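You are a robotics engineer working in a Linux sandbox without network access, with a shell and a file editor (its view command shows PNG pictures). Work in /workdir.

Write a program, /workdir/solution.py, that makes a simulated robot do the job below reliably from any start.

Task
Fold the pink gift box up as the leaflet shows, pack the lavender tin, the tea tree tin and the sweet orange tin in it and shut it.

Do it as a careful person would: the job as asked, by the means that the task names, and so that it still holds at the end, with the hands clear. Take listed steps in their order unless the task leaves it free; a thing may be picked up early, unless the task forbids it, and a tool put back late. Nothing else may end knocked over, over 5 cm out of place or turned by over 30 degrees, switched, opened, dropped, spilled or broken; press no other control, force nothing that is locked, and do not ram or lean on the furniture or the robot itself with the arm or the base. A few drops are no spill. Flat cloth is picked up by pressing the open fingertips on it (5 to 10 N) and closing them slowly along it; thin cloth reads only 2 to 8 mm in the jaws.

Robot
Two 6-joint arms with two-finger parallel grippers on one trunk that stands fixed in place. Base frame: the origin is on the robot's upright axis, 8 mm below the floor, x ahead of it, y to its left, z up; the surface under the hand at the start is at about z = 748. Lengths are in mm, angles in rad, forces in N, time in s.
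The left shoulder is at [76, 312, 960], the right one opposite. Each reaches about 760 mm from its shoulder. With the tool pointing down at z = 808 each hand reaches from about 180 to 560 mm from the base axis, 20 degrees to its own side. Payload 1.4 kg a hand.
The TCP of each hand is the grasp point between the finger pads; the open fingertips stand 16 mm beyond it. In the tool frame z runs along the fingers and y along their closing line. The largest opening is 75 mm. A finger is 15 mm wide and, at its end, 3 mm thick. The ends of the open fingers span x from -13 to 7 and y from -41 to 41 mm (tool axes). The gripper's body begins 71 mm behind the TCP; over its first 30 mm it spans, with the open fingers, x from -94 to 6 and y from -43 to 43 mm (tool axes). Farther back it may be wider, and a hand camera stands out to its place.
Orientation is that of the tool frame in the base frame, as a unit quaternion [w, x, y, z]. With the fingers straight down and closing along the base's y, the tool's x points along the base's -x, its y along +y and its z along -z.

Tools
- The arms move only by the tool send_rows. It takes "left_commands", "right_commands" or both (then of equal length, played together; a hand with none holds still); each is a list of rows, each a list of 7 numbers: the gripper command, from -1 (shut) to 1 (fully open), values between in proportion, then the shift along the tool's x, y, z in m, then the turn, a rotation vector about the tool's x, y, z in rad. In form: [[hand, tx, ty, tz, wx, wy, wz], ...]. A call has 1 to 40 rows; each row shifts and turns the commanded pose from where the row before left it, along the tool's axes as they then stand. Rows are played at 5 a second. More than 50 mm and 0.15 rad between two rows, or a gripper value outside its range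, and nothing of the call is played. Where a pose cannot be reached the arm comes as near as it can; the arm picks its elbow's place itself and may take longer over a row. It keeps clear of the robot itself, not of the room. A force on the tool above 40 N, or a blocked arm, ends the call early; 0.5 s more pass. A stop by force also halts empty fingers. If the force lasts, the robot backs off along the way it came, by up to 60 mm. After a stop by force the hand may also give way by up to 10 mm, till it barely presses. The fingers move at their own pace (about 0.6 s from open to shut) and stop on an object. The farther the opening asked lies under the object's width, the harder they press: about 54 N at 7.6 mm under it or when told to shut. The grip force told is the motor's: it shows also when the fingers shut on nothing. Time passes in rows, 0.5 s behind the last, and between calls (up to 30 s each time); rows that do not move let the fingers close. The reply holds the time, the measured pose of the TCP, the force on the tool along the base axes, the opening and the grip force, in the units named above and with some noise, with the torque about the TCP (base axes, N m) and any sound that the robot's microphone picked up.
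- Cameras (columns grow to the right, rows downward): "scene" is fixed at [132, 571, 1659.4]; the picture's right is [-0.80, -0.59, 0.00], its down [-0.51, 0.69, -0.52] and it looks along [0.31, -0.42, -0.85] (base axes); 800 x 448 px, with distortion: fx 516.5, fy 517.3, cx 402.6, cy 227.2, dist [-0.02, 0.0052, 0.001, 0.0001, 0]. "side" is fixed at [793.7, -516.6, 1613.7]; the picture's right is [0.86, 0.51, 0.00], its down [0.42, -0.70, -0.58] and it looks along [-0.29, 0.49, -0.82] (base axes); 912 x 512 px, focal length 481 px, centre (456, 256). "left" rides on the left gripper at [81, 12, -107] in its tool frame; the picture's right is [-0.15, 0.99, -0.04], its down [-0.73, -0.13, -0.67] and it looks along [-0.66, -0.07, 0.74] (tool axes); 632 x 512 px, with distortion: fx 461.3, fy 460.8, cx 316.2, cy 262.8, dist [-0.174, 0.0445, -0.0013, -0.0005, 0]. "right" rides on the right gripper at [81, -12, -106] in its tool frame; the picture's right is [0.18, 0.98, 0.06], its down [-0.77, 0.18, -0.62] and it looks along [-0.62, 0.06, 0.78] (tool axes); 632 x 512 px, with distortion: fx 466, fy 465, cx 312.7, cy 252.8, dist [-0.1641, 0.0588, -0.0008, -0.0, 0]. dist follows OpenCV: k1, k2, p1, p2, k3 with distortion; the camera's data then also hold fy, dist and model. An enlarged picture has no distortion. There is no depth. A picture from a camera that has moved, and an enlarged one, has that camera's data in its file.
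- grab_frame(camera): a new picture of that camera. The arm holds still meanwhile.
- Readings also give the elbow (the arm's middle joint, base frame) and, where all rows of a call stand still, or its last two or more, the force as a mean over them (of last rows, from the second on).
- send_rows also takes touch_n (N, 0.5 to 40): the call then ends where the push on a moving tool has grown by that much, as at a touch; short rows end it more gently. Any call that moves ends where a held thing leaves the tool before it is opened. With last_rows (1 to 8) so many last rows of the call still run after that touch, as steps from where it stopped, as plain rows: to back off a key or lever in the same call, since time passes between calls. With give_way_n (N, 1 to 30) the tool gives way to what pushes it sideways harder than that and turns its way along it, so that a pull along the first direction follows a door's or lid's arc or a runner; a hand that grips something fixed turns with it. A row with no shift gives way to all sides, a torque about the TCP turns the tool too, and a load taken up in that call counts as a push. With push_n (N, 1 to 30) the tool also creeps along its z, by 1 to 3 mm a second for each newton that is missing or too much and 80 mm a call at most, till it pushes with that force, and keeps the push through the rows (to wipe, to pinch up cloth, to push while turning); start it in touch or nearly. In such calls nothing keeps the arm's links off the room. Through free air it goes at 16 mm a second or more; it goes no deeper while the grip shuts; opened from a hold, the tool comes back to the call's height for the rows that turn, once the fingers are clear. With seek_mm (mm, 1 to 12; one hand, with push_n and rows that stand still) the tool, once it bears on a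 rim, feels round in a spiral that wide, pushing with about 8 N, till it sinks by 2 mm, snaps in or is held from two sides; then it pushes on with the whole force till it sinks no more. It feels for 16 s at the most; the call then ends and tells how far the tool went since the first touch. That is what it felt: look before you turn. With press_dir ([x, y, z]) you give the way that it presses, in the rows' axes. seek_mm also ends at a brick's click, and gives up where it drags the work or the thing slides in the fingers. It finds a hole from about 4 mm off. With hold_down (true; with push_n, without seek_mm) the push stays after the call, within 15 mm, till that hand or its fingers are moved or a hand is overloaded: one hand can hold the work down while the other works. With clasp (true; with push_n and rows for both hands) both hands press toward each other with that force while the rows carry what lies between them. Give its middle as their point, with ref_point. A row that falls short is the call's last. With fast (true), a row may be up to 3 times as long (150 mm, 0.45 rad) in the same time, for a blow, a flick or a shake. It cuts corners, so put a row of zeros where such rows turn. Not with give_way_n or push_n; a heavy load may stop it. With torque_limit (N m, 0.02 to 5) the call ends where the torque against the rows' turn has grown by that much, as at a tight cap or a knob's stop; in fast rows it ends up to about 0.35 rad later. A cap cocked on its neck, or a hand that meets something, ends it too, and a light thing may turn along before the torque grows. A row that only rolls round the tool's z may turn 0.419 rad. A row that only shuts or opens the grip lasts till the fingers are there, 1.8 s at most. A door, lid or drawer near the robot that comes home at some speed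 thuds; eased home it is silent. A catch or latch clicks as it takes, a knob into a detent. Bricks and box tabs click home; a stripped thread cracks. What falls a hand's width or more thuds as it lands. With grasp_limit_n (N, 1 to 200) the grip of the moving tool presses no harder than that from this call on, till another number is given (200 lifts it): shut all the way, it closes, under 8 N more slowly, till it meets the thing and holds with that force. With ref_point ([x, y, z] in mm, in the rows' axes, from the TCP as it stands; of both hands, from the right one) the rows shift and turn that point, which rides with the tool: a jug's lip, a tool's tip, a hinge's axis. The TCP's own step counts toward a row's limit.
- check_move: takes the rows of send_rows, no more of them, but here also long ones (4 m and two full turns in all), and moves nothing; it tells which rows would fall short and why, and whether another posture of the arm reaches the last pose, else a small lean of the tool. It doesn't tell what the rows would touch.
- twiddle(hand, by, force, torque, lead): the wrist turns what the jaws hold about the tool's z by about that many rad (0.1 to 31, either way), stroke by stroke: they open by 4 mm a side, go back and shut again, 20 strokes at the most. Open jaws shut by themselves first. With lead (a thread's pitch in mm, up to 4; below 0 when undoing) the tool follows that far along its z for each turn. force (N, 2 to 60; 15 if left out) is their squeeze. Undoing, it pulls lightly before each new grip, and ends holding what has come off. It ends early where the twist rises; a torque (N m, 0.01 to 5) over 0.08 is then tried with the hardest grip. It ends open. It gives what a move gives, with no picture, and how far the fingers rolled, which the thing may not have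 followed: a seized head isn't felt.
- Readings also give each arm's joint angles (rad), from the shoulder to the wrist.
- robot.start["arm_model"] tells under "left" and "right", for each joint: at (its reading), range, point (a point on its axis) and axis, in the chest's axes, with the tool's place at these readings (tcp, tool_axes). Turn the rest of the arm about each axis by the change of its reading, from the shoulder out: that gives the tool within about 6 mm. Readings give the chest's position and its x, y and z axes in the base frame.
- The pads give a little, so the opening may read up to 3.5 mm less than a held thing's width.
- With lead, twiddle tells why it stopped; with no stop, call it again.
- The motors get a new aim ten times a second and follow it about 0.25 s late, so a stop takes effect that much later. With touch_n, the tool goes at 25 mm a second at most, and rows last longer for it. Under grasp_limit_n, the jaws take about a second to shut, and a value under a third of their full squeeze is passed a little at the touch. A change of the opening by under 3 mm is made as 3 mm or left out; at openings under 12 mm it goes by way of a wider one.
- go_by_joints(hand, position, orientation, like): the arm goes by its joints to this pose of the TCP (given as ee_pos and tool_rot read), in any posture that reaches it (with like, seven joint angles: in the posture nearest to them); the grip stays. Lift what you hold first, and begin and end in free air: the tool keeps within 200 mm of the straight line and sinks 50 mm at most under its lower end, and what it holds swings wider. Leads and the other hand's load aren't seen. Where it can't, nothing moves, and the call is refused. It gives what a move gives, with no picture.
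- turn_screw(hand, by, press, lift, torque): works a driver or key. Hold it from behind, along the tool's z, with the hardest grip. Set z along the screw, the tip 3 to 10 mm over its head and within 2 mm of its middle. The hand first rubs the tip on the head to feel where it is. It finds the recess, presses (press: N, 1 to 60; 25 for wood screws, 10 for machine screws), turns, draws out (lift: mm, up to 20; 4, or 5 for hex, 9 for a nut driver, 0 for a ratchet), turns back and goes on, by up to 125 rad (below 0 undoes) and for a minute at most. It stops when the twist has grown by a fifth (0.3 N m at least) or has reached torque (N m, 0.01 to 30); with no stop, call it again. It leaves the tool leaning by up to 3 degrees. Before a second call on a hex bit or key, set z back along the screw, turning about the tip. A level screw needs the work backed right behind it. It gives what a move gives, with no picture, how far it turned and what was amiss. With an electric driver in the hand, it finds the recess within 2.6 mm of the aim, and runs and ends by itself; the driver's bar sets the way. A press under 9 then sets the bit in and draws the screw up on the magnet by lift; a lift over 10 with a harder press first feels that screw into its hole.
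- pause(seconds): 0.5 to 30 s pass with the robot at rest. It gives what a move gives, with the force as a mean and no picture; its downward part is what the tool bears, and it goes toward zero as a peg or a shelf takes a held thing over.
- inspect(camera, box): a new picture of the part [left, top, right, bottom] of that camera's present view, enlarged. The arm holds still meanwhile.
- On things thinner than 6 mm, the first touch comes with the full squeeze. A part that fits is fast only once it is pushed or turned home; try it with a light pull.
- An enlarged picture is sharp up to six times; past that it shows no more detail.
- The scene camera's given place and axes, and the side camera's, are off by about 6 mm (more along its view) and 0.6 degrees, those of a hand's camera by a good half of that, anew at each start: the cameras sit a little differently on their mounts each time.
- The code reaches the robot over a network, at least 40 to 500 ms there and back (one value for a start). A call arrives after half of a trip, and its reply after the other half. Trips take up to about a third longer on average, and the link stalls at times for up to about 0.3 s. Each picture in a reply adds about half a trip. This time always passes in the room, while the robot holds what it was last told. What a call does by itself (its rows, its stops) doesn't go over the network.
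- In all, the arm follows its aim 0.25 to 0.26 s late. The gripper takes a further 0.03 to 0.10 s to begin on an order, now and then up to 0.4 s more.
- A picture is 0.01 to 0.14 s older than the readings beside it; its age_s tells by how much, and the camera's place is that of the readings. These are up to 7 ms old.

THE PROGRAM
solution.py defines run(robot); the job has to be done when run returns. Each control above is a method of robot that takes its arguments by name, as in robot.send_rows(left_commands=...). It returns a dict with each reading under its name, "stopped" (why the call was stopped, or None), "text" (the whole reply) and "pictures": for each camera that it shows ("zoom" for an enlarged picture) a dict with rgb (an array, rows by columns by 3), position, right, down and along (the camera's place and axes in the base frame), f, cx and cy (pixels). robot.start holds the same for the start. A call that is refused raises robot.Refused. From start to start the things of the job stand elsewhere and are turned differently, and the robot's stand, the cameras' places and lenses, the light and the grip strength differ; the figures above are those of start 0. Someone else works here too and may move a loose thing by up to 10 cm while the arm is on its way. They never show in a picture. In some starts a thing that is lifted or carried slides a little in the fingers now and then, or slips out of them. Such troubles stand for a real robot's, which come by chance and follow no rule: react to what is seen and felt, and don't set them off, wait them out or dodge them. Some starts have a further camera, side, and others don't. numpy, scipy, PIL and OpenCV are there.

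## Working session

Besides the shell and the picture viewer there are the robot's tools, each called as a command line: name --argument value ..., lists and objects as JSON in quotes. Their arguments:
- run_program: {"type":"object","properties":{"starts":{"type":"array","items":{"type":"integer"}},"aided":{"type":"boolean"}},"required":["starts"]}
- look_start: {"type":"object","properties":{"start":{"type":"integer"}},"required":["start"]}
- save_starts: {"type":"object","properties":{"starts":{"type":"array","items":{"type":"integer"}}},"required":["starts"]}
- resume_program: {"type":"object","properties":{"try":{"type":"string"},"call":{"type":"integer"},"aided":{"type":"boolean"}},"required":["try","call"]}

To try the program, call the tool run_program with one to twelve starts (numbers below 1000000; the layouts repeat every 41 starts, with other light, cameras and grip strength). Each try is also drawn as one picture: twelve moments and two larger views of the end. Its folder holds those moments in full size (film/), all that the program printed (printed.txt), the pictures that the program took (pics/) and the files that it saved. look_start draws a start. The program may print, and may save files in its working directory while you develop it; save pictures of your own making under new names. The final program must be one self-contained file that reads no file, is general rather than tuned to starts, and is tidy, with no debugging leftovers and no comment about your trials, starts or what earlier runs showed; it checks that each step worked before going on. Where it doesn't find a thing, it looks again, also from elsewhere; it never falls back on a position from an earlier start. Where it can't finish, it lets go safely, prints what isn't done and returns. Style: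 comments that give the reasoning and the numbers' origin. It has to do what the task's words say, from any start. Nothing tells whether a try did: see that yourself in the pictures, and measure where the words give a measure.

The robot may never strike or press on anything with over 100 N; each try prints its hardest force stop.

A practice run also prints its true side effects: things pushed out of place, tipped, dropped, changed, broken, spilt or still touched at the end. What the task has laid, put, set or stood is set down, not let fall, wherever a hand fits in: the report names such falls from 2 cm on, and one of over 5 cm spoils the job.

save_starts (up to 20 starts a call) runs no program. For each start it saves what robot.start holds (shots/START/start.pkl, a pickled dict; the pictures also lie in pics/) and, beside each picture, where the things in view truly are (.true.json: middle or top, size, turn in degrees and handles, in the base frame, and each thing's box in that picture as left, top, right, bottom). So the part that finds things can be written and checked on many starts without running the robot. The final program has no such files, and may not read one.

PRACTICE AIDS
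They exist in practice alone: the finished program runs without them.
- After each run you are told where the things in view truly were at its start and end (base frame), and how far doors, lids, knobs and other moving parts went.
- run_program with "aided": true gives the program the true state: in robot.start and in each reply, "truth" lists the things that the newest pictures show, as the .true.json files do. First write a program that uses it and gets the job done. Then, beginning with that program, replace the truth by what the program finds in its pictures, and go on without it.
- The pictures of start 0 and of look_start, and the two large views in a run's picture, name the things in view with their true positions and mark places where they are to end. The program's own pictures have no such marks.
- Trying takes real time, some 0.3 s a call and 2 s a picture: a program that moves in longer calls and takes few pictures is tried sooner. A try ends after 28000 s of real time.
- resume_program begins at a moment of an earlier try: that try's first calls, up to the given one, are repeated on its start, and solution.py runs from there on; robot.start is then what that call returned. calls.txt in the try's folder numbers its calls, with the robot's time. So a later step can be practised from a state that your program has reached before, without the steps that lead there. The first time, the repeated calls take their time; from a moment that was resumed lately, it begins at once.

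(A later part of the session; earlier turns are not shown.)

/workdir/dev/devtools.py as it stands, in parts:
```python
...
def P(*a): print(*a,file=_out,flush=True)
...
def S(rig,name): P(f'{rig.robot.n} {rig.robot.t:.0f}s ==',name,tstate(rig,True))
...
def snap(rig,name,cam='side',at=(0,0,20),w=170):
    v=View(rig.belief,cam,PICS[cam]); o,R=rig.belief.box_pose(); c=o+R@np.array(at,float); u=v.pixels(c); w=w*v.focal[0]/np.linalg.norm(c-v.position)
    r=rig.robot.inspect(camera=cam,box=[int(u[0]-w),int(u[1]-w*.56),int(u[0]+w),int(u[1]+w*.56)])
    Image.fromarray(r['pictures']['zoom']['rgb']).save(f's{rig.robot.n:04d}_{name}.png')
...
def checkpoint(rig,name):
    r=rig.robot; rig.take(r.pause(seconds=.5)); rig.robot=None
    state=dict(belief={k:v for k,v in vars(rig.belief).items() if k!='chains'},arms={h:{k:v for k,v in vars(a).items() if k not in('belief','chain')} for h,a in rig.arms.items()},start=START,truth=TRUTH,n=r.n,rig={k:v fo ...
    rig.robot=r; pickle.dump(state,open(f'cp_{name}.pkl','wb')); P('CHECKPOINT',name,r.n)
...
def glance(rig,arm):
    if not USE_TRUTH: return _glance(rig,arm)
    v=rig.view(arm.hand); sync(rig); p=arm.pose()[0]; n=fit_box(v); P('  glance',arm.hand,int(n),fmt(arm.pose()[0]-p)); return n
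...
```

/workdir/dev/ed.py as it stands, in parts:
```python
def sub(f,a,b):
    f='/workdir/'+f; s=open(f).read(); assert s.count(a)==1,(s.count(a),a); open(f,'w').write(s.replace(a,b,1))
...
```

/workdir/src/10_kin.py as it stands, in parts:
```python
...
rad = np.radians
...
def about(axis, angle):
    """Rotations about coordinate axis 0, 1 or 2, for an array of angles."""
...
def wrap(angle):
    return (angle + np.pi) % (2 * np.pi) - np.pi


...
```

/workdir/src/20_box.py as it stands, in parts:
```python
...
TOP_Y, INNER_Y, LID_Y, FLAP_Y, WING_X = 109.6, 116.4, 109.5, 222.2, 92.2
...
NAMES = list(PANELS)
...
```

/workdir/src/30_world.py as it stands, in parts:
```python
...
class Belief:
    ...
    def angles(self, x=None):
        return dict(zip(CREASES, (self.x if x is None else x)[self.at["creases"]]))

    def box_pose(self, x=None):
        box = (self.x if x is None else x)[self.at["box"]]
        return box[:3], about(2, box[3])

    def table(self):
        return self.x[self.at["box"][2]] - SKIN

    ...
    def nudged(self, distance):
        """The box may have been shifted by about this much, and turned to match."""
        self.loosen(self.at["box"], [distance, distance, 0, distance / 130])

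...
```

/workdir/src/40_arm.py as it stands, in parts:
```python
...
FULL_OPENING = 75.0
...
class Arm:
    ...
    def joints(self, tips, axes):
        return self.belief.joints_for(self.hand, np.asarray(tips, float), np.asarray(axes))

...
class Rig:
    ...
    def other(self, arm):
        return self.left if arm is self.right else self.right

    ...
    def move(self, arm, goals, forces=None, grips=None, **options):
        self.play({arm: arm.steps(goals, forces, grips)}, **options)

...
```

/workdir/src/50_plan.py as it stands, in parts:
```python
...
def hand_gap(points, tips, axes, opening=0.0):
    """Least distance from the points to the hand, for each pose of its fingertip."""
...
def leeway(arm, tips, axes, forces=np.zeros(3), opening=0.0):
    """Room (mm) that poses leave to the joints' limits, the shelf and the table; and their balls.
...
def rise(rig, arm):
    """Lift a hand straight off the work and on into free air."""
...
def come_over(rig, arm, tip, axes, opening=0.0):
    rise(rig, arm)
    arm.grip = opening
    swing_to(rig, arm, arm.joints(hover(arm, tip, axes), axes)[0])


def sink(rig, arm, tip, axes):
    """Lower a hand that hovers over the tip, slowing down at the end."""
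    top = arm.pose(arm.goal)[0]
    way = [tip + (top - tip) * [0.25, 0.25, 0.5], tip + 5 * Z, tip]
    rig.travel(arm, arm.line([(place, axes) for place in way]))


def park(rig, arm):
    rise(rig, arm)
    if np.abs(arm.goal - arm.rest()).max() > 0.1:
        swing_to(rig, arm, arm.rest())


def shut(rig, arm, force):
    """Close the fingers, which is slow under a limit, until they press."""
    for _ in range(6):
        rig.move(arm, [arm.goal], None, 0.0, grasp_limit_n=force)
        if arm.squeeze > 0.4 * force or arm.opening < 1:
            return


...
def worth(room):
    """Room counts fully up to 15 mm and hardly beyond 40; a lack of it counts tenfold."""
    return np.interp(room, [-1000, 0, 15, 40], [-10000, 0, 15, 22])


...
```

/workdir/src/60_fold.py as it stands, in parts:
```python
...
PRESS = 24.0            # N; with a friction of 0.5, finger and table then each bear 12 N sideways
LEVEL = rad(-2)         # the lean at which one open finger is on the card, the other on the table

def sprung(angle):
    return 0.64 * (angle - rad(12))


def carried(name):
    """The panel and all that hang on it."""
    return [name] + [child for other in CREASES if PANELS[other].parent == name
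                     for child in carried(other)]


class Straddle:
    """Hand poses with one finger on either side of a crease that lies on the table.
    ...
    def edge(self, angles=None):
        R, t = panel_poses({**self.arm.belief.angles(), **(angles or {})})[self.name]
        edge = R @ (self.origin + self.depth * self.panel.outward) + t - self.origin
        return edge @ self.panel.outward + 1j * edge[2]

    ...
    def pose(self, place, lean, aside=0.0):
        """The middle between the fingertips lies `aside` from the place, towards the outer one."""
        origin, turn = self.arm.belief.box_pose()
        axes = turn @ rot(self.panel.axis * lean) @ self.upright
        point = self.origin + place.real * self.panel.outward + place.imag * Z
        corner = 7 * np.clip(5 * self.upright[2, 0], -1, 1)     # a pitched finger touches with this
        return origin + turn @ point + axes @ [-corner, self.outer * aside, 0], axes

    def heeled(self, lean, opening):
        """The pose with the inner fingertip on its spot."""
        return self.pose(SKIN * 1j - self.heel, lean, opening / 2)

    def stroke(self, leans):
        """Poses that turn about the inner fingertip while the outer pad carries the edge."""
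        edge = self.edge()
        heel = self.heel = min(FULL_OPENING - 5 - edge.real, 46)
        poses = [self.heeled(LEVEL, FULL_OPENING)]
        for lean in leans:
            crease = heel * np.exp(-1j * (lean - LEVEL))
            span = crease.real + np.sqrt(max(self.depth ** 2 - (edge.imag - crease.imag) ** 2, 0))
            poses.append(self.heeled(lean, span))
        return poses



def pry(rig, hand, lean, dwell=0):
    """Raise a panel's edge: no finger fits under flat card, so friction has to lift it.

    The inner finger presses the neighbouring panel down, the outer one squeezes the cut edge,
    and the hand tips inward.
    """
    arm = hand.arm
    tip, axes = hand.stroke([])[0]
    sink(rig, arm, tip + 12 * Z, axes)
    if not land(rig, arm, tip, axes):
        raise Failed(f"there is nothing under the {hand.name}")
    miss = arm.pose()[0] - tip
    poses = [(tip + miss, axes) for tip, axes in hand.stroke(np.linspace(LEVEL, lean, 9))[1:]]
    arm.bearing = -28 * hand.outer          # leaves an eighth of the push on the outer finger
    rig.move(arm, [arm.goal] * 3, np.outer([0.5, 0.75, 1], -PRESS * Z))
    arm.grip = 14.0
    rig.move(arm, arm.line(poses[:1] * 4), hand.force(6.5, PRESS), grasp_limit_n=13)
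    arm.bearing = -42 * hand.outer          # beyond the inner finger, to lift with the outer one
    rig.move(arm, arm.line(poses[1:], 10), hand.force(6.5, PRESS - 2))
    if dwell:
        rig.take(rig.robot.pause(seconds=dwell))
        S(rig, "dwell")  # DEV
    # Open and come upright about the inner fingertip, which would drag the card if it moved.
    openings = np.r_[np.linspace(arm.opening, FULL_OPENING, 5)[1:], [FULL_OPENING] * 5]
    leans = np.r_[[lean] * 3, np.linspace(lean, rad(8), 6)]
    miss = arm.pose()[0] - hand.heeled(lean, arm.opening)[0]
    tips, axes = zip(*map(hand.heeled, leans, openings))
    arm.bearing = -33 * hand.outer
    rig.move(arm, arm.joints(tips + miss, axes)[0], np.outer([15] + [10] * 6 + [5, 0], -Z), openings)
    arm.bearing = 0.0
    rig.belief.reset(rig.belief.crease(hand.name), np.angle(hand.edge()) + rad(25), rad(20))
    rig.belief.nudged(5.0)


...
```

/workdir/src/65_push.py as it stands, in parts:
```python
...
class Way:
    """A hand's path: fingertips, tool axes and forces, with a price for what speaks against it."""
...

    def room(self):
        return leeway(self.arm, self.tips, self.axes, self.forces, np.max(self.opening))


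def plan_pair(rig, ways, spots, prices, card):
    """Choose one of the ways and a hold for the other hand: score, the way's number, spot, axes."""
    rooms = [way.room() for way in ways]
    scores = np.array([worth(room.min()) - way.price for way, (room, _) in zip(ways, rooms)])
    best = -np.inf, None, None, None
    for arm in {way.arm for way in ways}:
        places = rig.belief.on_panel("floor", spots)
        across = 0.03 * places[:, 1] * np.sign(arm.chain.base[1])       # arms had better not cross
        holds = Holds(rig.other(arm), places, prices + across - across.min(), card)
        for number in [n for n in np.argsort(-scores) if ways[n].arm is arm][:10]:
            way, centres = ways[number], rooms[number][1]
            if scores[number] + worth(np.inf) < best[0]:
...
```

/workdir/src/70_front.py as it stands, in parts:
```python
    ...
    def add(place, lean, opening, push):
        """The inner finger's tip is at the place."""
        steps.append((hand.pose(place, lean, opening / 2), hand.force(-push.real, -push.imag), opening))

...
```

```bash
cd /workdir && cat src/70_front.py dev/devtools.py dev/e21.py dev/e23.py dev/e20.py dev/mk.sh dev/log.sh dev/off.py dev/tops.py dev/show.py dev/ed.py
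```

```text
def roll_way(arm, along, roll, pitch):
    """The way of a hand that pushes the front up, over the ears and down inside."""
    hand, lean, angles = Straddle(arm, "front", along, roll, pitch), rad(-25), arm.belief.angles()
    wall, top, inner = TOP_Y - WALL_Y, INNER_Y - TOP_Y, Straddle(arm, "inner", along, roll).depth
    edge = np.exp(1j * np.cumsum([angles[name] for name in ("front", "top", "inner")])) @ [wall, top, inner]
    upright, lever, steps = rad(88), inner - 14, []

    def add(place, lean, opening, push):
        """The inner finger's tip is at the place."""
        steps.append((hand.pose(place, lean, opening / 2), hand.force(-push.real, -push.imag), opening))

    def under(edge):
        """Where the fingertip is when the edge lies on the finger's back."""
        reach = min(15, edge.imag - 4)
        return edge + (3.1 + 0.175 * reach - 1j * reach) * np.exp(1j * lean)

    def on_inner(angle, lever):
        """A place on the inner wall's outer face, with the front wall upright."""
        return (wall * np.exp(1j * upright) + top * np.exp(1j * min(angle - 0.35, np.pi))
                + (lever - 1j * SKIN) * np.exp(1j * angle))

    def push(angle, force):
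        """A wall pushed past upright levers the ears inward, under the inner wall.

        So the finger pulls towards the crease as far as its friction allows.
        """
        return force * (1j - min(1 / np.tan(angle - upright), 0.4)) * np.exp(1j * angle)

    # The lowest crease has the longest lever, so the whole front rises until it meets the sides.
    add(under(edge) + 10, lean, 0, 0j)
    add(under(edge) + 3, lean, 0, 0j)
    add(under(edge), lean, 0, -3 + 0j)
    add(under(edge), lean, 0, -6 + 0j)
    for angle in np.linspace(np.angle(edge), rad(100), 17)[1:]:
        out = np.exp(1j * angle)
        add(under(np.interp(angle, [np.angle(edge), 1], [abs(edge), min(abs(edge), inner + 49)]) * out), lean,
            np.interp(angle, [1, 1.7], [0, 60]), (2.5j - np.clip(3 / np.tan(angle + 0.2), 1, 6)) * out)
    # Then the outer finger comes down behind the wall, and the two close on it.
    for angle in rad(np.r_[130:205:7.5, 205:270:10]):
        place = on_inner(angle, lever)
        behind = np.interp(angle, rad([170, 210, 240]), [14, 4, SKIN]) + 30j - place
        back = np.clip(np.angle(behind), lean, 0)
        add(place, back, max(behind.real / np.cos(back), 60 * (angle < 3)),
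            push(angle, 7.5) if angle < np.pi else -8j * np.cos(angle - 3.5))
    poses, forces, openings = zip(*steps)
    return Way(arm, poses, forces, 15 * abs(pitch) + 0.03 * abs(along), np.array(openings))


def roll_front(rig):
    belief = rig.belief
    choices = list(itertools.product(rig.arms.values(), (-55, -20, 20, 55), (1, -1), rad([-30, -15, 0, 15, 30])))
    ways = [roll_way(*choice) for choice in choices]
    card = np.r_[belief.card(), belief.card(["inner"], dict(front=np.pi / 2, top=np.pi / 2, inner=0))]
    spots = grid((-55, -28, 0, 28, 55), (8, 22))
    score, number, spot, axes = plan_pair(rig, ways, spots, 0.02 * np.abs(spots[:, 0]), card)
    arm = ways[number].arm
    park(rig, arm)
    hold(rig, rig.other(arm), spot, axes, HOLD)
    come_over(rig, arm, ways[number].tips[0], ways[number].axes[0])
    glance(rig, arm)
    way = roll_way(*choices[number])
    sink(rig, arm, way.tips[0], way.axes[0])
    follow(rig, way, grasp_limit_n=200)
    rig.move(arm, [arm.goal] * 3, -4 * Z, 0.0, grasp_limit_n=20)
    return arm


# ---- dev only ----
import pickle, time, traceback, sys
from PIL import Image
np.set_printoptions(precision=1,suppress=True,linewidth=220)
_out=open('log.txt','w')
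def P(*a): print(*a,file=_out,flush=True)
TRUTH={}; VIEWS=[]; MOVES=[]; USE_TRUTH=True; QUIET={'swing_to','rise','sink','park','land','hold','let_go','shut'}
SHORT={'right side':'side+','left side':'side-','right front ear':'front ear+','left front ear':'front ear-','right back ear':'back ear+','left back ear':'back ear-','front wall':'front','wall top':'top','inner wall':'inner','back wall':'back','lid':'lid','lid flap':'flap','right lid wing':'wing+','left lid wing':'wing-'}
class Spy:
    def __init__(s,robot):
        s._r=robot; s.start=robot.start; s.Refused=robot.Refused; s.n=0; s.t=0; s.fresh=set(); s.note(robot.start)
    def note(s,r):
        if 'truth' in r: s.fresh=set()
        for t in r.get('truth',[]):
            k=SHORT.get(t['name'][14:],t['name']); TRUTH[k]=t; s.fresh.add(k)
        s.t=r.get('time_s',s.t); s.last=r
    def __getattr__(s,k):
        def f(**kw):
            s.n+=1; r=getattr(s._r,k)(**kw); s.note(r)
            if k in('send_rows','go_by_joints','pause'):
                ex=[l for l in r['text'].split('\n') if not l.startswith(('left_','right_','chest','time','right joints','left joints','stops so far'))]
                if ex: P('   !!',s.n,ex)
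            return r
        return f
def true_box(fresh=None):
    b=TRUTH['pink gift box']; c=np.array(b['centre'],float); yaw=rad(b['yaw'])
    ks=[k for k in CREASES if k in TRUTH and (fresh is None or k in fresh) and k in('side+','side-','front','back','lid','flap','inner','top')]
    if len(ks)>2 and not b.get('tilt'):
        ps=panel_poses(tangles()); A=np.array([np.zeros(3)]+[ps[k][0]@PANELS[k].pivot+ps[k][1] for k in ks])@[1,1j,0]; B=np.array([c]+[TRUTH[k]['pivot'] for k in ks])@[1,1j,0]
        y=np.angle(np.sum((B-B.mean())*np.conj(A-A.mean()))); yaw+=np.clip(wrap(y-yaw),-.009,.009); m=B.mean()-A.mean()*np.exp(1j*yaw); c[:2]+=np.clip([m.real-c[0],m.imag-c[1]],-.5,.5)
    return np.r_[c,yaw]
def tangles(): return {k:rad(TRUTH[k]['now']) for k in CREASES if k in TRUTH}
def short(k): return k.replace('front ear','fe').replace('back ear','be').replace('side','s').replace('wing','w')
_last={}
def tstate(rig,full=False):
    if 'pink gift box' not in TRUTH: return ''
    b=TRUTH['pink gift box']; fr=rig.robot.fresh
    now={'box':f"{[int(v) for v in b['centre']]},{b['yaw']%360:.0f},t{b.get('tilt')}",**{short(k):f"{TRUTH[k]['now']+0:.0f}".replace('-0','0') for k in CREASES if k in TRUTH}}
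    out=' '.join(f'{k}={v}' for k,v in now.items() if (v!='0' if full else _last.get(k,'0')!=v)); _last.update(now); return out
def inbox(rig,p):
    o,R=rig.belief.box_pose(); return (p-o)@R
def S(rig,name): P(f'{rig.robot.n} {rig.robot.t:.0f}s ==',name,tstate(rig,True))
def fmt(v): return ','.join(f'{a:.0f}' if abs(a)>9.9 else f'{a:.1f}' for a in v)
_play=Rig.play
def play(rig,moves,**kw):
    f=sys._getframe(1)
    while f.f_code.co_name in('move','shove','travel'): f=f.f_back
    try: _play(rig,moves,**kw)
    finally:
        MOVES.extend((f.f_code.co_name,a.hand,a.goal,a.q,a.heading,a.force,a.command) for a in moves)
        a=list(moves)[0]; ts=tstate(rig); B=rig.belief.box_pose()[1]
        if ts or f.f_code.co_name not in QUIET: P(rig.robot.n,f.f_code.co_name.replace('experiment',''),a.hand[0],fmt(inbox(rig,a.pose()[0])),'err',fmt((a.pose()[0]-a.pose(a.goal)[0])@B),'F',fmt(a.force@B),*(['open',a.opening,rig.robot.last.get(a.hand+'_grasp_force')] if 1<a.opening<74 else []),ts)
Rig.play=play
_view=Rig.view
def view(rig,camera):
    v=_view(rig,camera); d=dict(vars(v)); d.pop('belief'); d.pop('smooth')
    VIEWS.append(dict(view=d,n=rig.robot.n,x=rig.belief.x.copy(),P=rig.belief.P.copy(),truth=dict(TRUTH),fresh=set(rig.robot.fresh),q={h:a.q for h,a in rig.arms.items()},opening={h:a.opening for h,a in rig.arms.items()},tbox=true_box(rig.robot.fresh) if 'pink gift box' in TRUTH else None))
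    return v
Rig.view=view
def sync(rig):
    b=rig.belief; tb=true_box(rig.robot.fresh); i=b.at['box'][[0,1,3]]; b.reset(i,tb[[0,1,3]],[.4,.4,.003])
    for k,a in tangles().items(): b.reset(b.crease(k),a,0)
def snap(rig,name,cam='side',at=(0,0,20),w=170):
    v=View(rig.belief,cam,PICS[cam]); o,R=rig.belief.box_pose(); c=o+R@np.array(at,float); u=v.pixels(c); w=w*v.focal[0]/np.linalg.norm(c-v.position)
    r=rig.robot.inspect(camera=cam,box=[int(u[0]-w),int(u[1]-w*.56),int(u[0]+w),int(u[1]+w*.56)])
    Image.fromarray(r['pictures']['zoom']['rgb']).save(f's{rig.robot.n:04d}_{name}.png')
def handsnap(rig,arm,name,at,w=60):
    v=rig.view(arm.hand); u=v.pixels(rig.belief.on_panel('floor',at)); Image.fromarray(v.rgb).save(f'h{rig.robot.n:04d}_{name}.png')
    if not v.inside(u): return
    r=rig.robot.inspect(camera=arm.hand,box=[int(u[0]-w),int(u[1]-w*.8),int(u[0]+w),int(u[1]+w*.8)])
    Image.fromarray(r['pictures']['zoom']['rgb']).save(f'h{rig.robot.n:04d}_{name}.png')
def draw(view,name):
    I=view.rgb.copy()
    for u,w in zip(*getattr(view,'matched',([],[]))): cv2.circle(I,(int(u[0]),int(u[1])),1,(0,255,0) if w>.4 else (0,0,255),-1)
    Image.fromarray(I).save(name+'.png')
def tipsnap(rig,arm,name,w=60):
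    pos,ax=arm.mount; pic=PICS[arm.hand]; c=(TIP-pos)@ax; u=c[:2]/c[2]*pic['f']+[pic['cx'],pic['cy']]
    r=rig.robot.inspect(camera=arm.hand,box=[int(u[0]-w),int(u[1]-w*.8),int(u[0]+w),int(u[1]+w*.8)])
    Image.fromarray(r['pictures']['zoom']['rgb']).save(f't{rig.robot.n:04d}_{name}.png')
def checkpoint(rig,name):
    r=rig.robot; rig.take(r.pause(seconds=.5)); rig.robot=None
    state=dict(belief={k:v for k,v in vars(rig.belief).items() if k!='chains'},arms={h:{k:v for k,v in vars(a).items() if k not in('belief','chain')} for h,a in rig.arms.items()},start=START,truth=TRUTH,n=r.n,rig={k:v for k,v in vars(rig).items() if k not in('robot','belief','arms','left','right')})
    rig.robot=r; pickle.dump(state,open(f'cp_{name}.pkl','wb')); P('CHECKPOINT',name,r.n)
RESUME=None
def run(robot):
    global PICS,START
    spy=Spy(robot)
    if RESUME:
        st=pickle.load(open(RESUME,'rb')); spy.start=st['start']; TRUTH.update({**st['truth'],**TRUTH}); spy.n=st['n']
    START=spy.start; PICS=START['pictures']; rig=Rig(spy)
    if RESUME:
        vars(rig.belief).update(st['belief']); vars(rig).update(st['rig'])
        for h,a in rig.arms.items(): vars(a).update(st['arms'][h])
    try: experiment(rig)
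    except Exception: P(traceback.format_exc()[-900:])
    S(rig,'end'); pickle.dump((START,VIEWS),open('views.pkl','wb')); pickle.dump(MOVES,open('moves.pkl','wb'))
def calibrate(rig):
    b=rig.belief; b.reset(b.at['box'],true_box(),[.4,.4,.4,.003])
    for arm in(rig.left,rig.right):
        rig.anchor(arm); fit_fingers(View(b,arm.hand,PICS[arm.hand],arm),arm.opening)
    park(rig,rig.left)
    for arm in(rig.right,rig.left):
        o,R=b.box_pose()
        for at,tilt,aside,roll,h in(((0,60),.2,0,0,170),((0,0),.4,.4,1.3,120),((0,0),.9,0,0,130),((0,0),.4,-.4,-1.3,120)):
            c=o+R@np.r_[at,0]; u=unit((c-arm.chain.base)*[1,1,0])
            for extra in np.arange(0,.8,.1):
                Rm=rot(u*aside)@frame(-Z*np.cos(tilt+extra)+u*np.sin(tilt+extra),-u)@about(2,roll); d=Rm@[-.3,0,.95]
                d[2]=min(d[2],-.6); tip=c+d*h/d[2]
                if leeway(arm,tip,Rm)[0]>10: break
            else: P('skip'); continue
            try: swing_to(rig,arm,arm.joints(tip,Rm)[0])
            except Failed as e: P(e); continue
            v=rig.view(arm.hand); P(arm.hand,int(fit_box(v)),len(v.matched[1]))
        P(np.degrees(b.x[b.at[arm.hand,'joints']]),b.x[b.at[arm.hand,'stand']]*[1,1,1,57,57,57],b.x[b.at[arm.hand,'camera']][:3])
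        arm.grip=0; park(rig,arm)
_glance=glance
def glance(rig,arm):
    if not USE_TRUTH: return _glance(rig,arm)
    v=rig.view(arm.hand); sync(rig); p=arm.pose()[0]; n=fit_box(v); P('  glance',arm.hand,int(n),fmt(arm.pose()[0]-p)); return n
_plan_pair=plan_pair
def plan_pair(rig,ways,*a):
    t=time.time(); sc,*r=_plan_pair(rig,ways,*a); w=ways[r[0]]; B=rig.belief.box_pose()[1]
    P(f'PLAN {sc:.0f} {w.arm.hand} #{r[0]} room {w.room()[0].min():.0f} price {w.price:.0f} z',fmt(w.axes[-1][:,2]@B),'x',fmt(w.axes[-1][:,0]@B),'hold',fmt(r[1]),'z',fmt(r[2][:,2]@B),f'{time.time()-t:.1f}s'); return sc,*r
SPLIT=0
_follow=follow
def follow(rig,way,**kw):
    if not SPLIT: return _follow(rig,way,**kw)
    import copy
    for i in range(0,len(way.tips),SPLIT):
        w=copy.copy(way); w.tips,w.axes,w.forces=(a[i:i+SPLIT] for a in(way.tips,way.axes,way.forces))
        if np.ndim(way.opening): w.opening=way.opening[i:i+SPLIT]
        _follow(rig,w,**kw)
RESUME='/workdir/runs/058_start3/cp_sides.pkl'
def experiment(rig):
    global SPLIT
    b=rig.belief; QUIET.add('land'); SPLIT=31
    for name in('front ear+','front ear-','back ear+','back ear-'):
        for k in range(2):
            if b.angles()[name]<rad(78): fold_ear(rig,name); S(rig,name); sync(rig)
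    checkpoint(rig,'ears'); SPLIT=4
    hs=[Straddle(a,'inner',x,r) for a in rig.arms.values() for x in(-20,-10,0,10,20) for r in(1,-1)]
    card=b.card(carried('side+')+carried('side-'))
    def room(h):
        ps=h.stroke([0,.35,.7]); t,a=map(np.array,zip(*ps))
        return leeway(h.arm,t,a,-PRESS*Z,75)[0].min(), min(hand_gap(card,*h.heeled(.7,o),o) for o in (20,75))
    sc=np.array([room(h) for h in hs]); h=hs[np.argmax(sc.min(1))]; arm=h.arm; park(rig,rig.other(arm))
    for k in range(4):
        come_over(rig,arm,*h.stroke([])[0],75); glance(rig,arm); S(rig,'inner')
        if h.edge().imag>10 or k==3: break
        pry(rig,h,rad(40))
    checkpoint(rig,'inner')
    roll_front(rig); S(rig,'front'); sync(rig)
    park(rig,rig.left); park(rig,rig.right); snap(rig,'end'); checkpoint(rig,'front')
RESUME='/workdir/runs/060_start3/cp_squeezed.pkl'
def A(): P('     ',[TRUTH[k]['now'] for k in('front','top','inner')])
def experiment(rig):
    b=rig.belief; arm=rig.left; R=rig.right
    tip,axes=arm.pose()
    for f,dz in ((12,0),(18,1),(22,3),(25,6),(27,9),(27,12),(10,12)):
        rig.move(arm,arm.line([(tip-dz*Z,axes)]*2),-f*Z); A()
    tip=b.on_panel('floor',[55,-57.5,53])
    rig.move(arm,[arm.goal],np.zeros(3),20.0,grasp_limit_n=200); A()
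    rig.move(arm,arm.line([(tip+10*Z,axes)])); A()
    rig.move(arm,[arm.goal],None,0.0); A()
    for f in (3,8,14,20,26):
        rig.move(arm,arm.line([(tip-2*Z,axes)],6),-f*Z); A()
    let_go(rig,arm); let_go(rig,rig.right); rig.take(rig.robot.pause(seconds=20)); glance(rig,rig.right)
    checkpoint(rig,'front')
RESUME='/workdir/runs/043_start3/cp_sides.pkl'
def experiment(rig):
    b=rig.belief; arm=rig.right
    QUIET.add('land')
    for name,along,roll,ds in(('side+',0,-1,(30,30,30,None)),('side-',-20,1,(0,5,10,30,None))):
        h=Straddle(arm,name,along,roll)
        for d in ds:
            come_over(rig,arm,*h.stroke([])[0],75); glance(rig,arm); S(rig,name)
            if b.angles()[name]>rad(90) or d is None: break
            pry(rig,h,rad(40),d)
    checkpoint(rig,'sides')
#!/bin/bash
# dev/mk.sh EXPERIMENT : builds solution.py = src + devtools + experiment
cd /workdir; cat src/*.py dev/devtools.py dev/$1.py > solution.py; python3 -m py_compile solution.py
#!/bin/bash
cut -c1-${1:-230} $(ls -d /workdir/runs/* | tail -1)/log.txt
import sys,glob; sys.path.insert(0,'/workdir/dev')
import util,pickle,time
from PIL import Image
exec(''.join(open(f).read() for f in sorted(glob.glob('/workdir/src/*.py'))))
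np.set_printoptions(precision=2,suppress=True,linewidth=200)
class Fake:
    Refused=Exception
    def __init__(s,n): s.start=util.start(n)
def offrig(n,box=True):
    rig=Rig(Fake(n))
    if box:
        t=util.truth(n)['pink gift box']; rig.belief.reset(rig.belief.at['box'],np.r_[t['centre'],rad(t['yaw'])],[.4,.4,.4,.006])
    return rig
def cprig(path):
    st=pickle.load(open(path,'rb')); f=Fake(0); f.start=st['start']; rig=Rig(f)
    vars(rig.belief).update(st['belief']); vars(rig).update(st['rig'])
    for h,a in rig.arms.items(): vars(a).update(st['arms'][h])
    return rig
def loadviews(run):
    start,vs=pickle.load(open(glob.glob(f'/workdir/runs/{run}*/views.pkl')[0],'rb')); out=[]
    for d in vs:
        b=Belief(start); b.x,b.P=d['x'].copy(),d['P'].copy(); v=View.__new__(View); vars(v).update(d['view']); v.belief=b
        v.smooth=cv2.GaussianBlur(v.rgb.astype(np.float32),(0,0),0.8); v.d=d; out.append(v)
    return out
def truesync(v):
    b=v.belief; b.reset(b.at['box'][[0,1,3]],v.d['tbox'][[0,1,3]],[.4,.4,.003])
    for k in CREASES:
        if k in v.d['truth']: b.reset(b.crease(k),rad(v.d['truth'][k]['now']),0)
import sys; sys.path.insert(0,'/workdir/dev')
from util import *
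ims=[]
for s in range(20):
    st=start(s); T=truth(s); b=T['pink gift box']
    cam='side' if 'side' in st['pictures'] else 'scene'
    im=rectify(st['pictures'][cam],np.array([0,0,b['centre'][2]]),-np.pi/2,(-500,700),(50,900),0.33).copy()
    for x in (200,400,600): cv2.line(im,(0,int((900-x)*.33)),(400,int((900-x)*.33)),(255,255,0),1)
    for y in (300,-300): cv2.circle(im,(int((500-y)*.33),int(840*.33)),int(490*.33),(0,255,255),1)
    cv2.putText(im,f'{s} {cam}',(3,14),0,.5,(255,255,255),2); ims.append(im)
Image.fromarray(np.vstack([np.hstack(ims[i:i+4]) for i in range(0,20,4)])).save('pics/w.png')
import sys,glob
from PIL import Image,ImageDraw
# show.py PATTERN [cols] [width] [rundir] : contact sheet -> pics/w.png
d=sys.argv[4] if len(sys.argv)>4 else sorted(glob.glob('/workdir/runs/*'))[-1]
fs=[f for p in sys.argv[1].split(',') for f in sorted(glob.glob(d+'/'+p))];c=int(sys.argv[2]) if len(sys.argv)>2 else 3;w=int(sys.argv[3]) if len(sys.argv)>3 else 500
ims=[Image.open(f).convert('RGB') for f in fs];ims=[i.resize((w,int(w*i.height/i.width)),Image.LANCZOS) for i in ims];h=max(i.height for i in ims)
W=Image.new('RGB',(c*w,h*((len(ims)+c-1)//c)))
for k,(f,i) in enumerate(zip(fs,ims)):
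    ImageDraw.Draw(i).text((4,2),f.split('/')[-1],fill=(255,255,0));W.paste(i,(k%c*w,k//c*h))
W.save('/workdir/pics/w.png')
def sub(f,a,b):
    f='/workdir/'+f; s=open(f).read(); assert s.count(a)==1,(s.count(a),a); open(f,'w').write(s.replace(a,b,1))
def between(f,a,b,new):
    f='/workdir/'+f; s=open(f).read(); i=s.index(a); j=s.index(b,i+1) if b else len(s); open(f,'w').write(s[:i]+new+s[j:])
```

```bash
cd /workdir && cat dev/util.py && python3 dev/tops.py && cat dev/old_fold2.py | tail -80
```

```text
import json,glob,pickle,numpy as np,cv2
from PIL import Image
def load_pic(path):
    d=json.load(open(path.replace('.png','.json')))
    d['rgb']=np.array(Image.open(path).convert('RGB'))
    return d
def project(p,X):
    X=np.asarray(X,float)
    R=np.array([p['right'],p['down'],p['along']],float)
    c=(X-np.array(p['position']))@R.T
    x=c[...,0]/c[...,2]; y=c[...,1]/c[...,2]
    if 'dist' in p:
        k1,k2,p1,p2,k3=p['dist']; r2=x*x+y*y; g=1+k1*r2+k2*r2*r2+k3*r2**3
        x,y=x*g+2*p1*x*y+p2*(r2+2*x*x), y*g+p1*(r2+2*y*y)+2*p2*x*y
    return np.stack([p['f']*x+p['cx'],p.get('fy',p['f'])*y+p['cy']],-1)
def truth(s):
    T={}
    for f in sorted(glob.glob(f'/workdir/shots/{s}/pics/*.true.json')):
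        for t in json.load(open(f))['things']: T[t['name']]=t
    return T
def start(s): return pickle.load(open(f'/workdir/shots/{s}/start.pkl','rb'))
def Rz(a): return np.array([[np.cos(a),-np.sin(a),0],[np.sin(a),np.cos(a),0],[0,0,1]])
def rectify(p,c,yaw,xr,yr,sc):
    xs=np.arange(xr[0],xr[1],1/sc); ys=np.arange(yr[1],yr[0],-1/sc)
    G=np.stack(list(np.meshgrid(xs,ys))+[np.zeros((len(ys),len(xs)))],-1)
    uv=project(p,G@Rz(yaw).T+c).astype(np.float32)-0.5
    return cv2.remap(p['rgb'],uv[...,0],uv[...,1],cv2.INTER_CUBIC)
    def stroke(self, leans):
        """Poses that turn about the inner fingertip while the outer pad carries the edge."""
        edge = self.edge()
        heel = min(FULL_OPENING - 5 - edge.real, 30)
        poses = [self.pose(SKIN * 1j - heel, LEVEL, FULL_OPENING / 2)]
        for lean in leans:
            crease = heel * np.exp(-1j * (lean - LEVEL))
            span = crease.real + np.sqrt(max(self.depth ** 2 - (edge.imag - crease.imag) ** 2, 0))
            poses.append(self.pose(SKIN * 1j - heel, lean, span / 2))
        return poses

    def on_back(self, angle, radius, lean, opening):
        """The pose with the outer fingertip on the panel's outer face."""
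        return self.pose((radius - SKIN * 1j) * np.exp(1j * angle), lean, -opening / 2)


def pry(rig, hand, lean):
    """Raise a panel's edge: no finger fits under flat card, so friction has to lift it.

    The inner finger presses the neighbouring panel down, the outer one squeezes the cut edge,
    and the hand tips inward.
    """
    arm = hand.arm
    tip, axes = hand.stroke([])[0]
    sink(rig, arm, tip + 12 * Z, axes)
    if not land(rig, arm, tip, axes):
        raise Failed(f"there is nothing under the {hand.name}")
    miss = arm.pose()[0] - tip
    poses = [(tip + miss, axes) for tip, axes in hand.stroke(np.linspace(LEVEL, lean, 9))[1:]]
    arm.bearing = -28 * hand.outer          # leaves an eighth of the push on the outer finger
    rig.move(arm, [arm.goal] * 3, np.outer([0.5, 0.75, 1], -PRESS * Z))
    arm.grip = 0.0
    rig.move(arm, arm.line(poses[:1] * 4), hand.force(6.5, PRESS), grasp_limit_n=13)
    arm.bearing = -42 * hand.outer          # beyond the inner finger, to lift with the outer one
    rig.move(arm, arm.line(poses[1:], 10), hand.force(6.5, PRESS - 2))
    arm.grip = FULL_OPENING
    tip, axes = arm.pose()
    tip = tip + axes[:, 1] * hand.outer * (FULL_OPENING - arm.opening) / 2
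    rig.move(arm, arm.line([(tip, axes)] * 2, 12), np.zeros(3))
    arm.bearing = 0.0
    rig.belief.reset(rig.belief.crease(hand.name), np.angle(hand.edge()) + rad(25), rad(20))
    rig.belief.nudged(5.0)


def pinch(rig, hand, depth):
    """Take a raised panel by its top edge, which pulls it upright. Returns the fingertips' height."""
    arm, edge = hand.arm, hand.edge()
    height = min(hand.depth - depth, edge.imag - 9)
    sink(rig, arm, *hand.pose(0.8 * edge.real + 1j * height, 0.0))
    arm.grip = 0.0
    rig.move(arm, arm.line([hand.pose(1j * height, 0.0)] * 7, 4), grasp_limit_n=24)
    return height


def press_flat(rig, hand, lean):
    """Pinch a raised panel, turn it over and press it flat with the outer fingertip."""
    arm, radius = hand.arm, pinch(rig, hand, 11)
    leans = np.linspace(0, lean, 7)[1:]
    rig.move(arm, arm.line([hand.on_back(np.pi / 2 + a, radius, a, 2 * SKIN) for a in leans]), -4 * Z)
    # Pushing inward until the box just slides keeps the finger from slipping down the slope.
    force = hand.force(6, 17)
    rig.move(arm, [arm.goal] * 2, np.outer([0.6, 1], force))
    rig.move(arm, arm.line([hand.on_back(rad(a), radius, lean, 6) for a in (140, 155)], 5))
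    for angle, back, opening in ((168, lean / 2, 17), (174, 0.0, 26)):
        arm.grip, arm.bearing = opening, hand.outer * opening / 2
        rig.move(arm, arm.line([hand.on_back(rad(angle), radius, back, opening)]))
    # Let it rise slowly: a panel that snaps back overshoots and loses part of its fold.
    miss = (arm.pose()[0] - arm.pose(arm.goal)[0]) * [1, 1, 0]
    poses = [hand.on_back(a, radius, 0.0, arm.grip) for a in rad(np.r_[174, 174:80:-8])]
    goals = arm.joints([tip + miss for tip, _ in poses], [axes for _, axes in poses])[0]
    rig.move(arm, goals, np.outer(np.interp(range(len(goals)), [0, 2, 7], [0.6, 0.2, 0]), force))
    arm.bearing = 0.0
    rig.belief.x[rig.belief.at["box"][:3]] += miss
    rig.belief.reset(rig.belief.crease(hand.name), rad(96), rad(10))
    rig.belief.nudged(5.0)


def grid(xs, ys):
    """Spots on the inner face of the flat blank."""
    return np.array([[x, y, SKIN] for x in xs for y in ys], float)
```

View /workdir/pics/w.png

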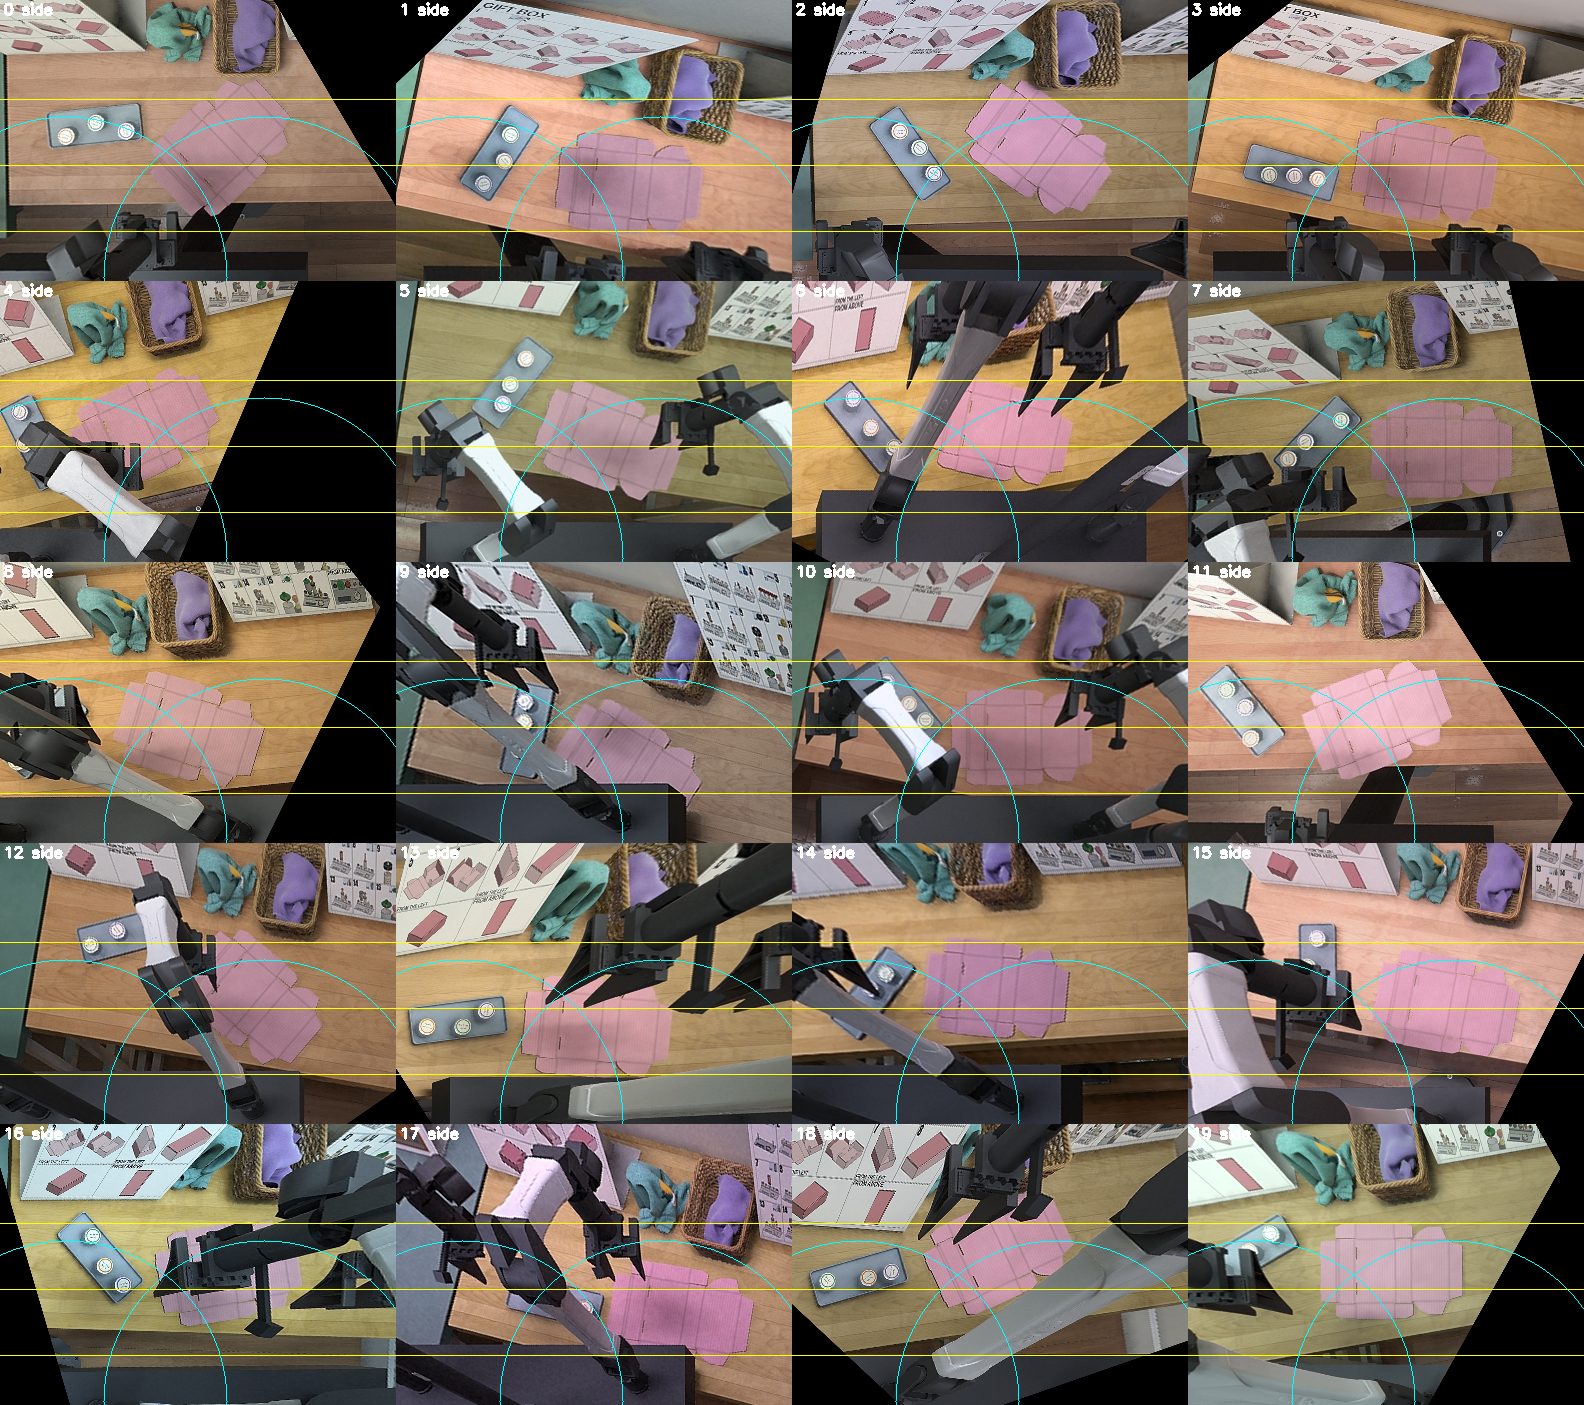

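```bash
cd /workdir
python3 - <<'E'
import sys; sys.path.insert(0,'dev')
from ed import *
sub('src/60_fold.py','''        heel = self.heel = min(FULL_OPENING - 5 - edge.real, 46)''','''        heel = self.heel = min(FULL_OPENING - 5 - edge.real, self.depth - 2.5)''')
sub('src/60_fold.py','''


def pry(rig, hand, lean, dwell=0):''','''
    def room(self):
        """Room for prying, to the robot's own limits and to the card that already stands."""
        tips, axes = map(np.array, zip(*self.stroke([LEAN / 2, LEAN]), self.heeled(LEAN, 15)))
        belief = self.arm.belief
        card = belief.card([name for name in NAMES if name not in carried(self.name)])
        card = card[card[:, 2] > belief.table() + 12]
        room = leeway(self.arm, tips, axes, -PRESS * Z, FULL_OPENING)[0].min()
        if len(card):
            room = min([room] + [2 * hand_gap(card, *self.heeled(lean, opening), opening) for lean, opening
                                 in ((LEVEL, FULL_OPENING), (LEAN, FULL_OPENING), (LEAN, 20))])
        return room


def pry(rig, hand, grip=14.0, dwell=0):''')
sub('src/60_fold.py','''tips, axes = map(np.array, zip(*self.stroke([LEAN / 2, LEAN]), self.heeled(LEAN, 15)))''','''tips, axes = map(np.array, zip(*self.stroke([LEAN / 2, LEAN]) + [self.heeled(LEAN, 15)]))''')
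sub('src/60_fold.py','np.linspace(LEVEL, lean, 9)','np.linspace(LEVEL, LEAN, 9)')
sub('src/60_fold.py','arm.grip = 14.0','arm.grip = grip')
sub('src/60_fold.py','''np.r_[[lean] * 3, np.linspace(lean, rad(8), 6)]
    miss = arm.pose()[0] - hand.heeled(lean, arm.opening)[0]''','''np.r_[[LEAN] * 3, np.linspace(LEAN, rad(8), 6)]
    miss = arm.pose()[0] - hand.heeled(LEAN, arm.opening)[0]''')
sub('src/60_fold.py','''

def sprung(angle):''','''LEAN = rad(40)          # leaning farther, the inner fingertip digs into the card


def sprung(angle):''')
open('src/75_carry.py','w').write('''

def carry_way(hand, goal):
    """The way of a hand that holds a standing wall by its top and slides the box to (x, y, yaw)."""
    belief = hand.arm.belief
    angle, origin = belief.angles()[hand.name], belief.box_pose()[0]
    middle = (INNER_Y - TOP_Y) / 2 if hand.name == "front" else 0.0
    tip, axes = hand.pose(30 * np.exp(1j * angle) - middle, angle - np.pi / 2)
    shift, turn = np.r_[goal[:2] - origin[:2], 0], wrap(goal[2] - belief.x[belief.at["box"][3]])
    shares = np.linspace(0, 1, 5 + int((np.linalg.norm(shift) + 200 * abs(turn)) / 8))
    poses = [(origin + share * shift + about(2, share * turn) @ (tip - origin), about(2, share * turn) @ axes)
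             for share in shares ** 2 * (3 - 2 * shares)]
    return Way(hand.arm, poses, np.zeros(3), 12 * (1 + axes[2, 2]), 30.0)


def carry(rig, names, goal):
    belief = rig.belief
    hands = [Straddle(*choice) for choice in itertools.product(
        rig.arms.values(), names, (-25, 0, 25), (1, -1), rad([-30, -15, 0, 15, 30]))]

    def score(hand):
        way = carry_way(hand, goal)
        card = belief.card([name for name in NAMES if name not in carried(hand.name)[:3 if hand.name == "front" else 1]])
        return worth(min(way.room()[0].min(), 2 * hand_gap(card, way.tips[0], way.axes[0], 30))) - way.price

    hand = max(hands, key=score)
    P('carry', hand.arm.hand, score(hand))  # DEV
    arm, way = hand.arm, carry_way(hand, goal)
    park(rig, rig.other(arm))
    come_over(rig, arm, way.tips[0], way.axes[0], way.opening)
    glance(rig, arm)
    way = carry_way(hand, goal)
    sink(rig, arm, way.tips[0], way.axes[0])
    shut(rig, arm, 18)
    rig.move(arm, arm.joints(way.tips + 2 * Z, way.axes)[0])
    rig.move(arm, [arm.goal], None, way.opening)
    belief.x[belief.at["box"][[0, 1, 3]]] = goal
    belief.nudged(6.0)
    rise(rig, arm)
''')
E
cat > dev/e24.py <<'E'
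RESUME='/workdir/runs/064_start3/cp_front.pkl'
def experiment(rig):
    b=rig.belief; QUIET.add('land'); QUIET.add('pry')
    carry(rig,['front'],np.array([385,-150,rad(184)])); glance(rig,rig.left); S(rig,'carried')
    for name,alongs,target,grip in(('wing+',(172,180,190),80,20),('wing-',(172,180,190),80,16),('flap',(-30,0,30),95,10)):
        for k in range(4):
            ch=list(itertools.product(rig.arms.values(),[name],alongs,(1,-1),rad([-10,0,10])))
            sc=[worth(Straddle(*c).room())-40*abs(c[-1]) for c in ch]; c=ch[np.argmax(sc)]; h=Straddle(*c); arm=h.arm
            P(name,arm.hand,c[2:],h.room())
            park(rig,rig.other(arm)); come_over(rig,arm,*h.stroke([])[0],75); glance(rig,arm); S(rig,name)
            if b.angles()[name]>rad(target) or k==3: break
            pry(rig,h,grip,4 if k else 0)
            rise(rig,arm); glance(rig,arm)
    park(rig,arm); snap(rig,'wings',at=(0,80,20),w=230)
    checkpoint(rig,'wings')
E
dev/mk.sh e24
```

```text
(no output)
```

resume_program --try "064_start3" --call 558 --aided true

```text
start 3: the program ran to its end; ended at 739 s after 79 calls; force stops 1, the hardest at 61 N; side effects: gift box lid is still touched; picture: runs/065_start3/film.png
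truly, at the start (base frame, mm): pink gift box middle [377.0, -166.0, 751.0], turned 171.0 degrees; lavender tin middle [368.0, 188.0, 763.0], turned 4.0 degrees; pink gift box inside top [376.0, -168.0, 752.0], turned 171.0 degrees; tea tree tin middle [371.0, 263.0, 763.0], turned -170.0 degrees; sweet orange tin middle [359.0, 119.0, 763.0], turned 153.0 degrees; tin tray middle [370.0, 193.0, 755.0], turned -16.0 degrees; pink gift box right side middle [258.0, -147.0, 751.0], turned to 0.0 degrees (shut 90.0, open 0.0); pink gift box right front ear middle [272.0, -61.0, 751.0], turned to -0.0 degrees (shut 90.0, open 0.0); pink gift box front wall middle [390.0, -81.0, 751.0], turned to -0.0 degrees (shut 90.0, open 0.0); pink gift box wall top middle [395.0, -54.0, 751.0], turned to -0.0 degrees (shut 90.0, open 0.0); pink gift box inner wall middle [399.0, -28.0, 751.0], turned to -0.0 degrees (shut 90.0, open 0.0); pink gift box right back ear middle [244.0, -231.0, 751.0], turned to 0.0 degrees (shut 90.0, open 0.0); pink gift box back wall middle [363.0, -251.0, 751.0], turned to -0.0 degrees (shut 90.0, open 0.0); pink gift box left side middle [496.0, -185.0, 751.0], turned to 0.0 degrees (shut 90.0, open 0.0); pink gift box left front ear middle [510.0, -99.0, 751.0], turned to -0.0 degrees (shut 90.0, open 0.0); pink gift box right lid wing middle [241.0, -315.0, 751.0], turned to 0.0 degrees (shut 90.0, open 0.0)
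truly, at the end (base frame, mm): pink gift box middle [354.0, -153.0, 751.0], turned 178.0 degrees; lavender tin middle [368.0, 188.0, 763.0], turned 4.0 degrees; pink gift box inside top [353.0, -155.0, 753.0], turned 178.0 degrees; tea tree tin middle [371.0, 263.0, 763.0], turned -170.0 degrees; sweet orange tin middle [359.0, 119.0, 763.0], turned 153.0 degrees; pink gift box lid middle [347.0, -319.0, 751.0], turned to 0.0 degrees (shut 90.0, open 0.0); pink gift box back wall middle [350.0, -239.0, 751.0], turned to -0.0 degrees (shut 90.0, open 0.0); pink gift box lid flap middle [345.0, -395.0, 751.0], turned to 0.2 degrees (shut 90.0, open 0.0); pink gift box left lid wing middle [457.0, -326.0, 751.0], turned to 0.2 degrees (shut 90.0, open 0.0); pink gift box left back ear middle [421.0, -217.0, 775.0], turned to 83.3 degrees (shut 90.0, open 0.0); pink gift box right lid wing middle [254.0, -319.0, 769.0], turned to 86.2 degrees (shut 90.0, open 0.0); pink gift box right back ear middle [282.0, -210.0, 775.0], turned to 87.7 degrees (shut 90.0, open 0.0); pink gift box left side middle [450.0, -157.0, 775.0], turned to 90.1 degrees (shut 90.0, open 0.0); pink gift box right side middle [257.0, -150.0, 775.0], turned to 90.2 degrees (shut 90.0, open 0.0); pink gift box inner wall middle [356.0, -99.0, 777.0], turned to 99.3 degrees (shut 90.0, open 0.0); pink gift box wall top middle [356.0, -95.0, 800.0], turned to 79.7 degrees (shut 90.0, open 0.0)
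truly, parts that move: pink gift box right side turns from 90 (shut) to 0 (open) degrees: 0 at the start, 0 to 90.2 on the way, 90.2 at the end; pink gift box right front ear turns from 90 (shut) to 0 (open) degrees: -0 at the start, -0 to 89.6 on the way, 89.6 at the end; pink gift box front wall turns from 90 (shut) to 0 (open) degrees: -0 at the start, -0 to 90 on the way, 89.5 at the end; pink gift box wall top turns from 90 (shut) to 0 (open) degrees: -0 at the start, -0 to 80.9 on the way, 79.7 at the end; pink gift box inner wall turns from 90 (shut) to 0 (open) degrees: -0 at the start, -0 to 110.7 on the way, 99.3 at the end; pink gift box right back ear turns from 90 (shut) to 0 (open) degrees: 0 at the start, 0 to 87.8 on the way, 87.7 at the end; pink gift box back wall turns from 90 (shut) to 0 (open) degrees: -0 at the start, -0.3 to -0 on the way, -0 at the end; pink gift box left side turns from 90 (shut) to 0 (open) degrees: 0 at the start, 0 to 90.1 on the way, 90.1 at the end
```

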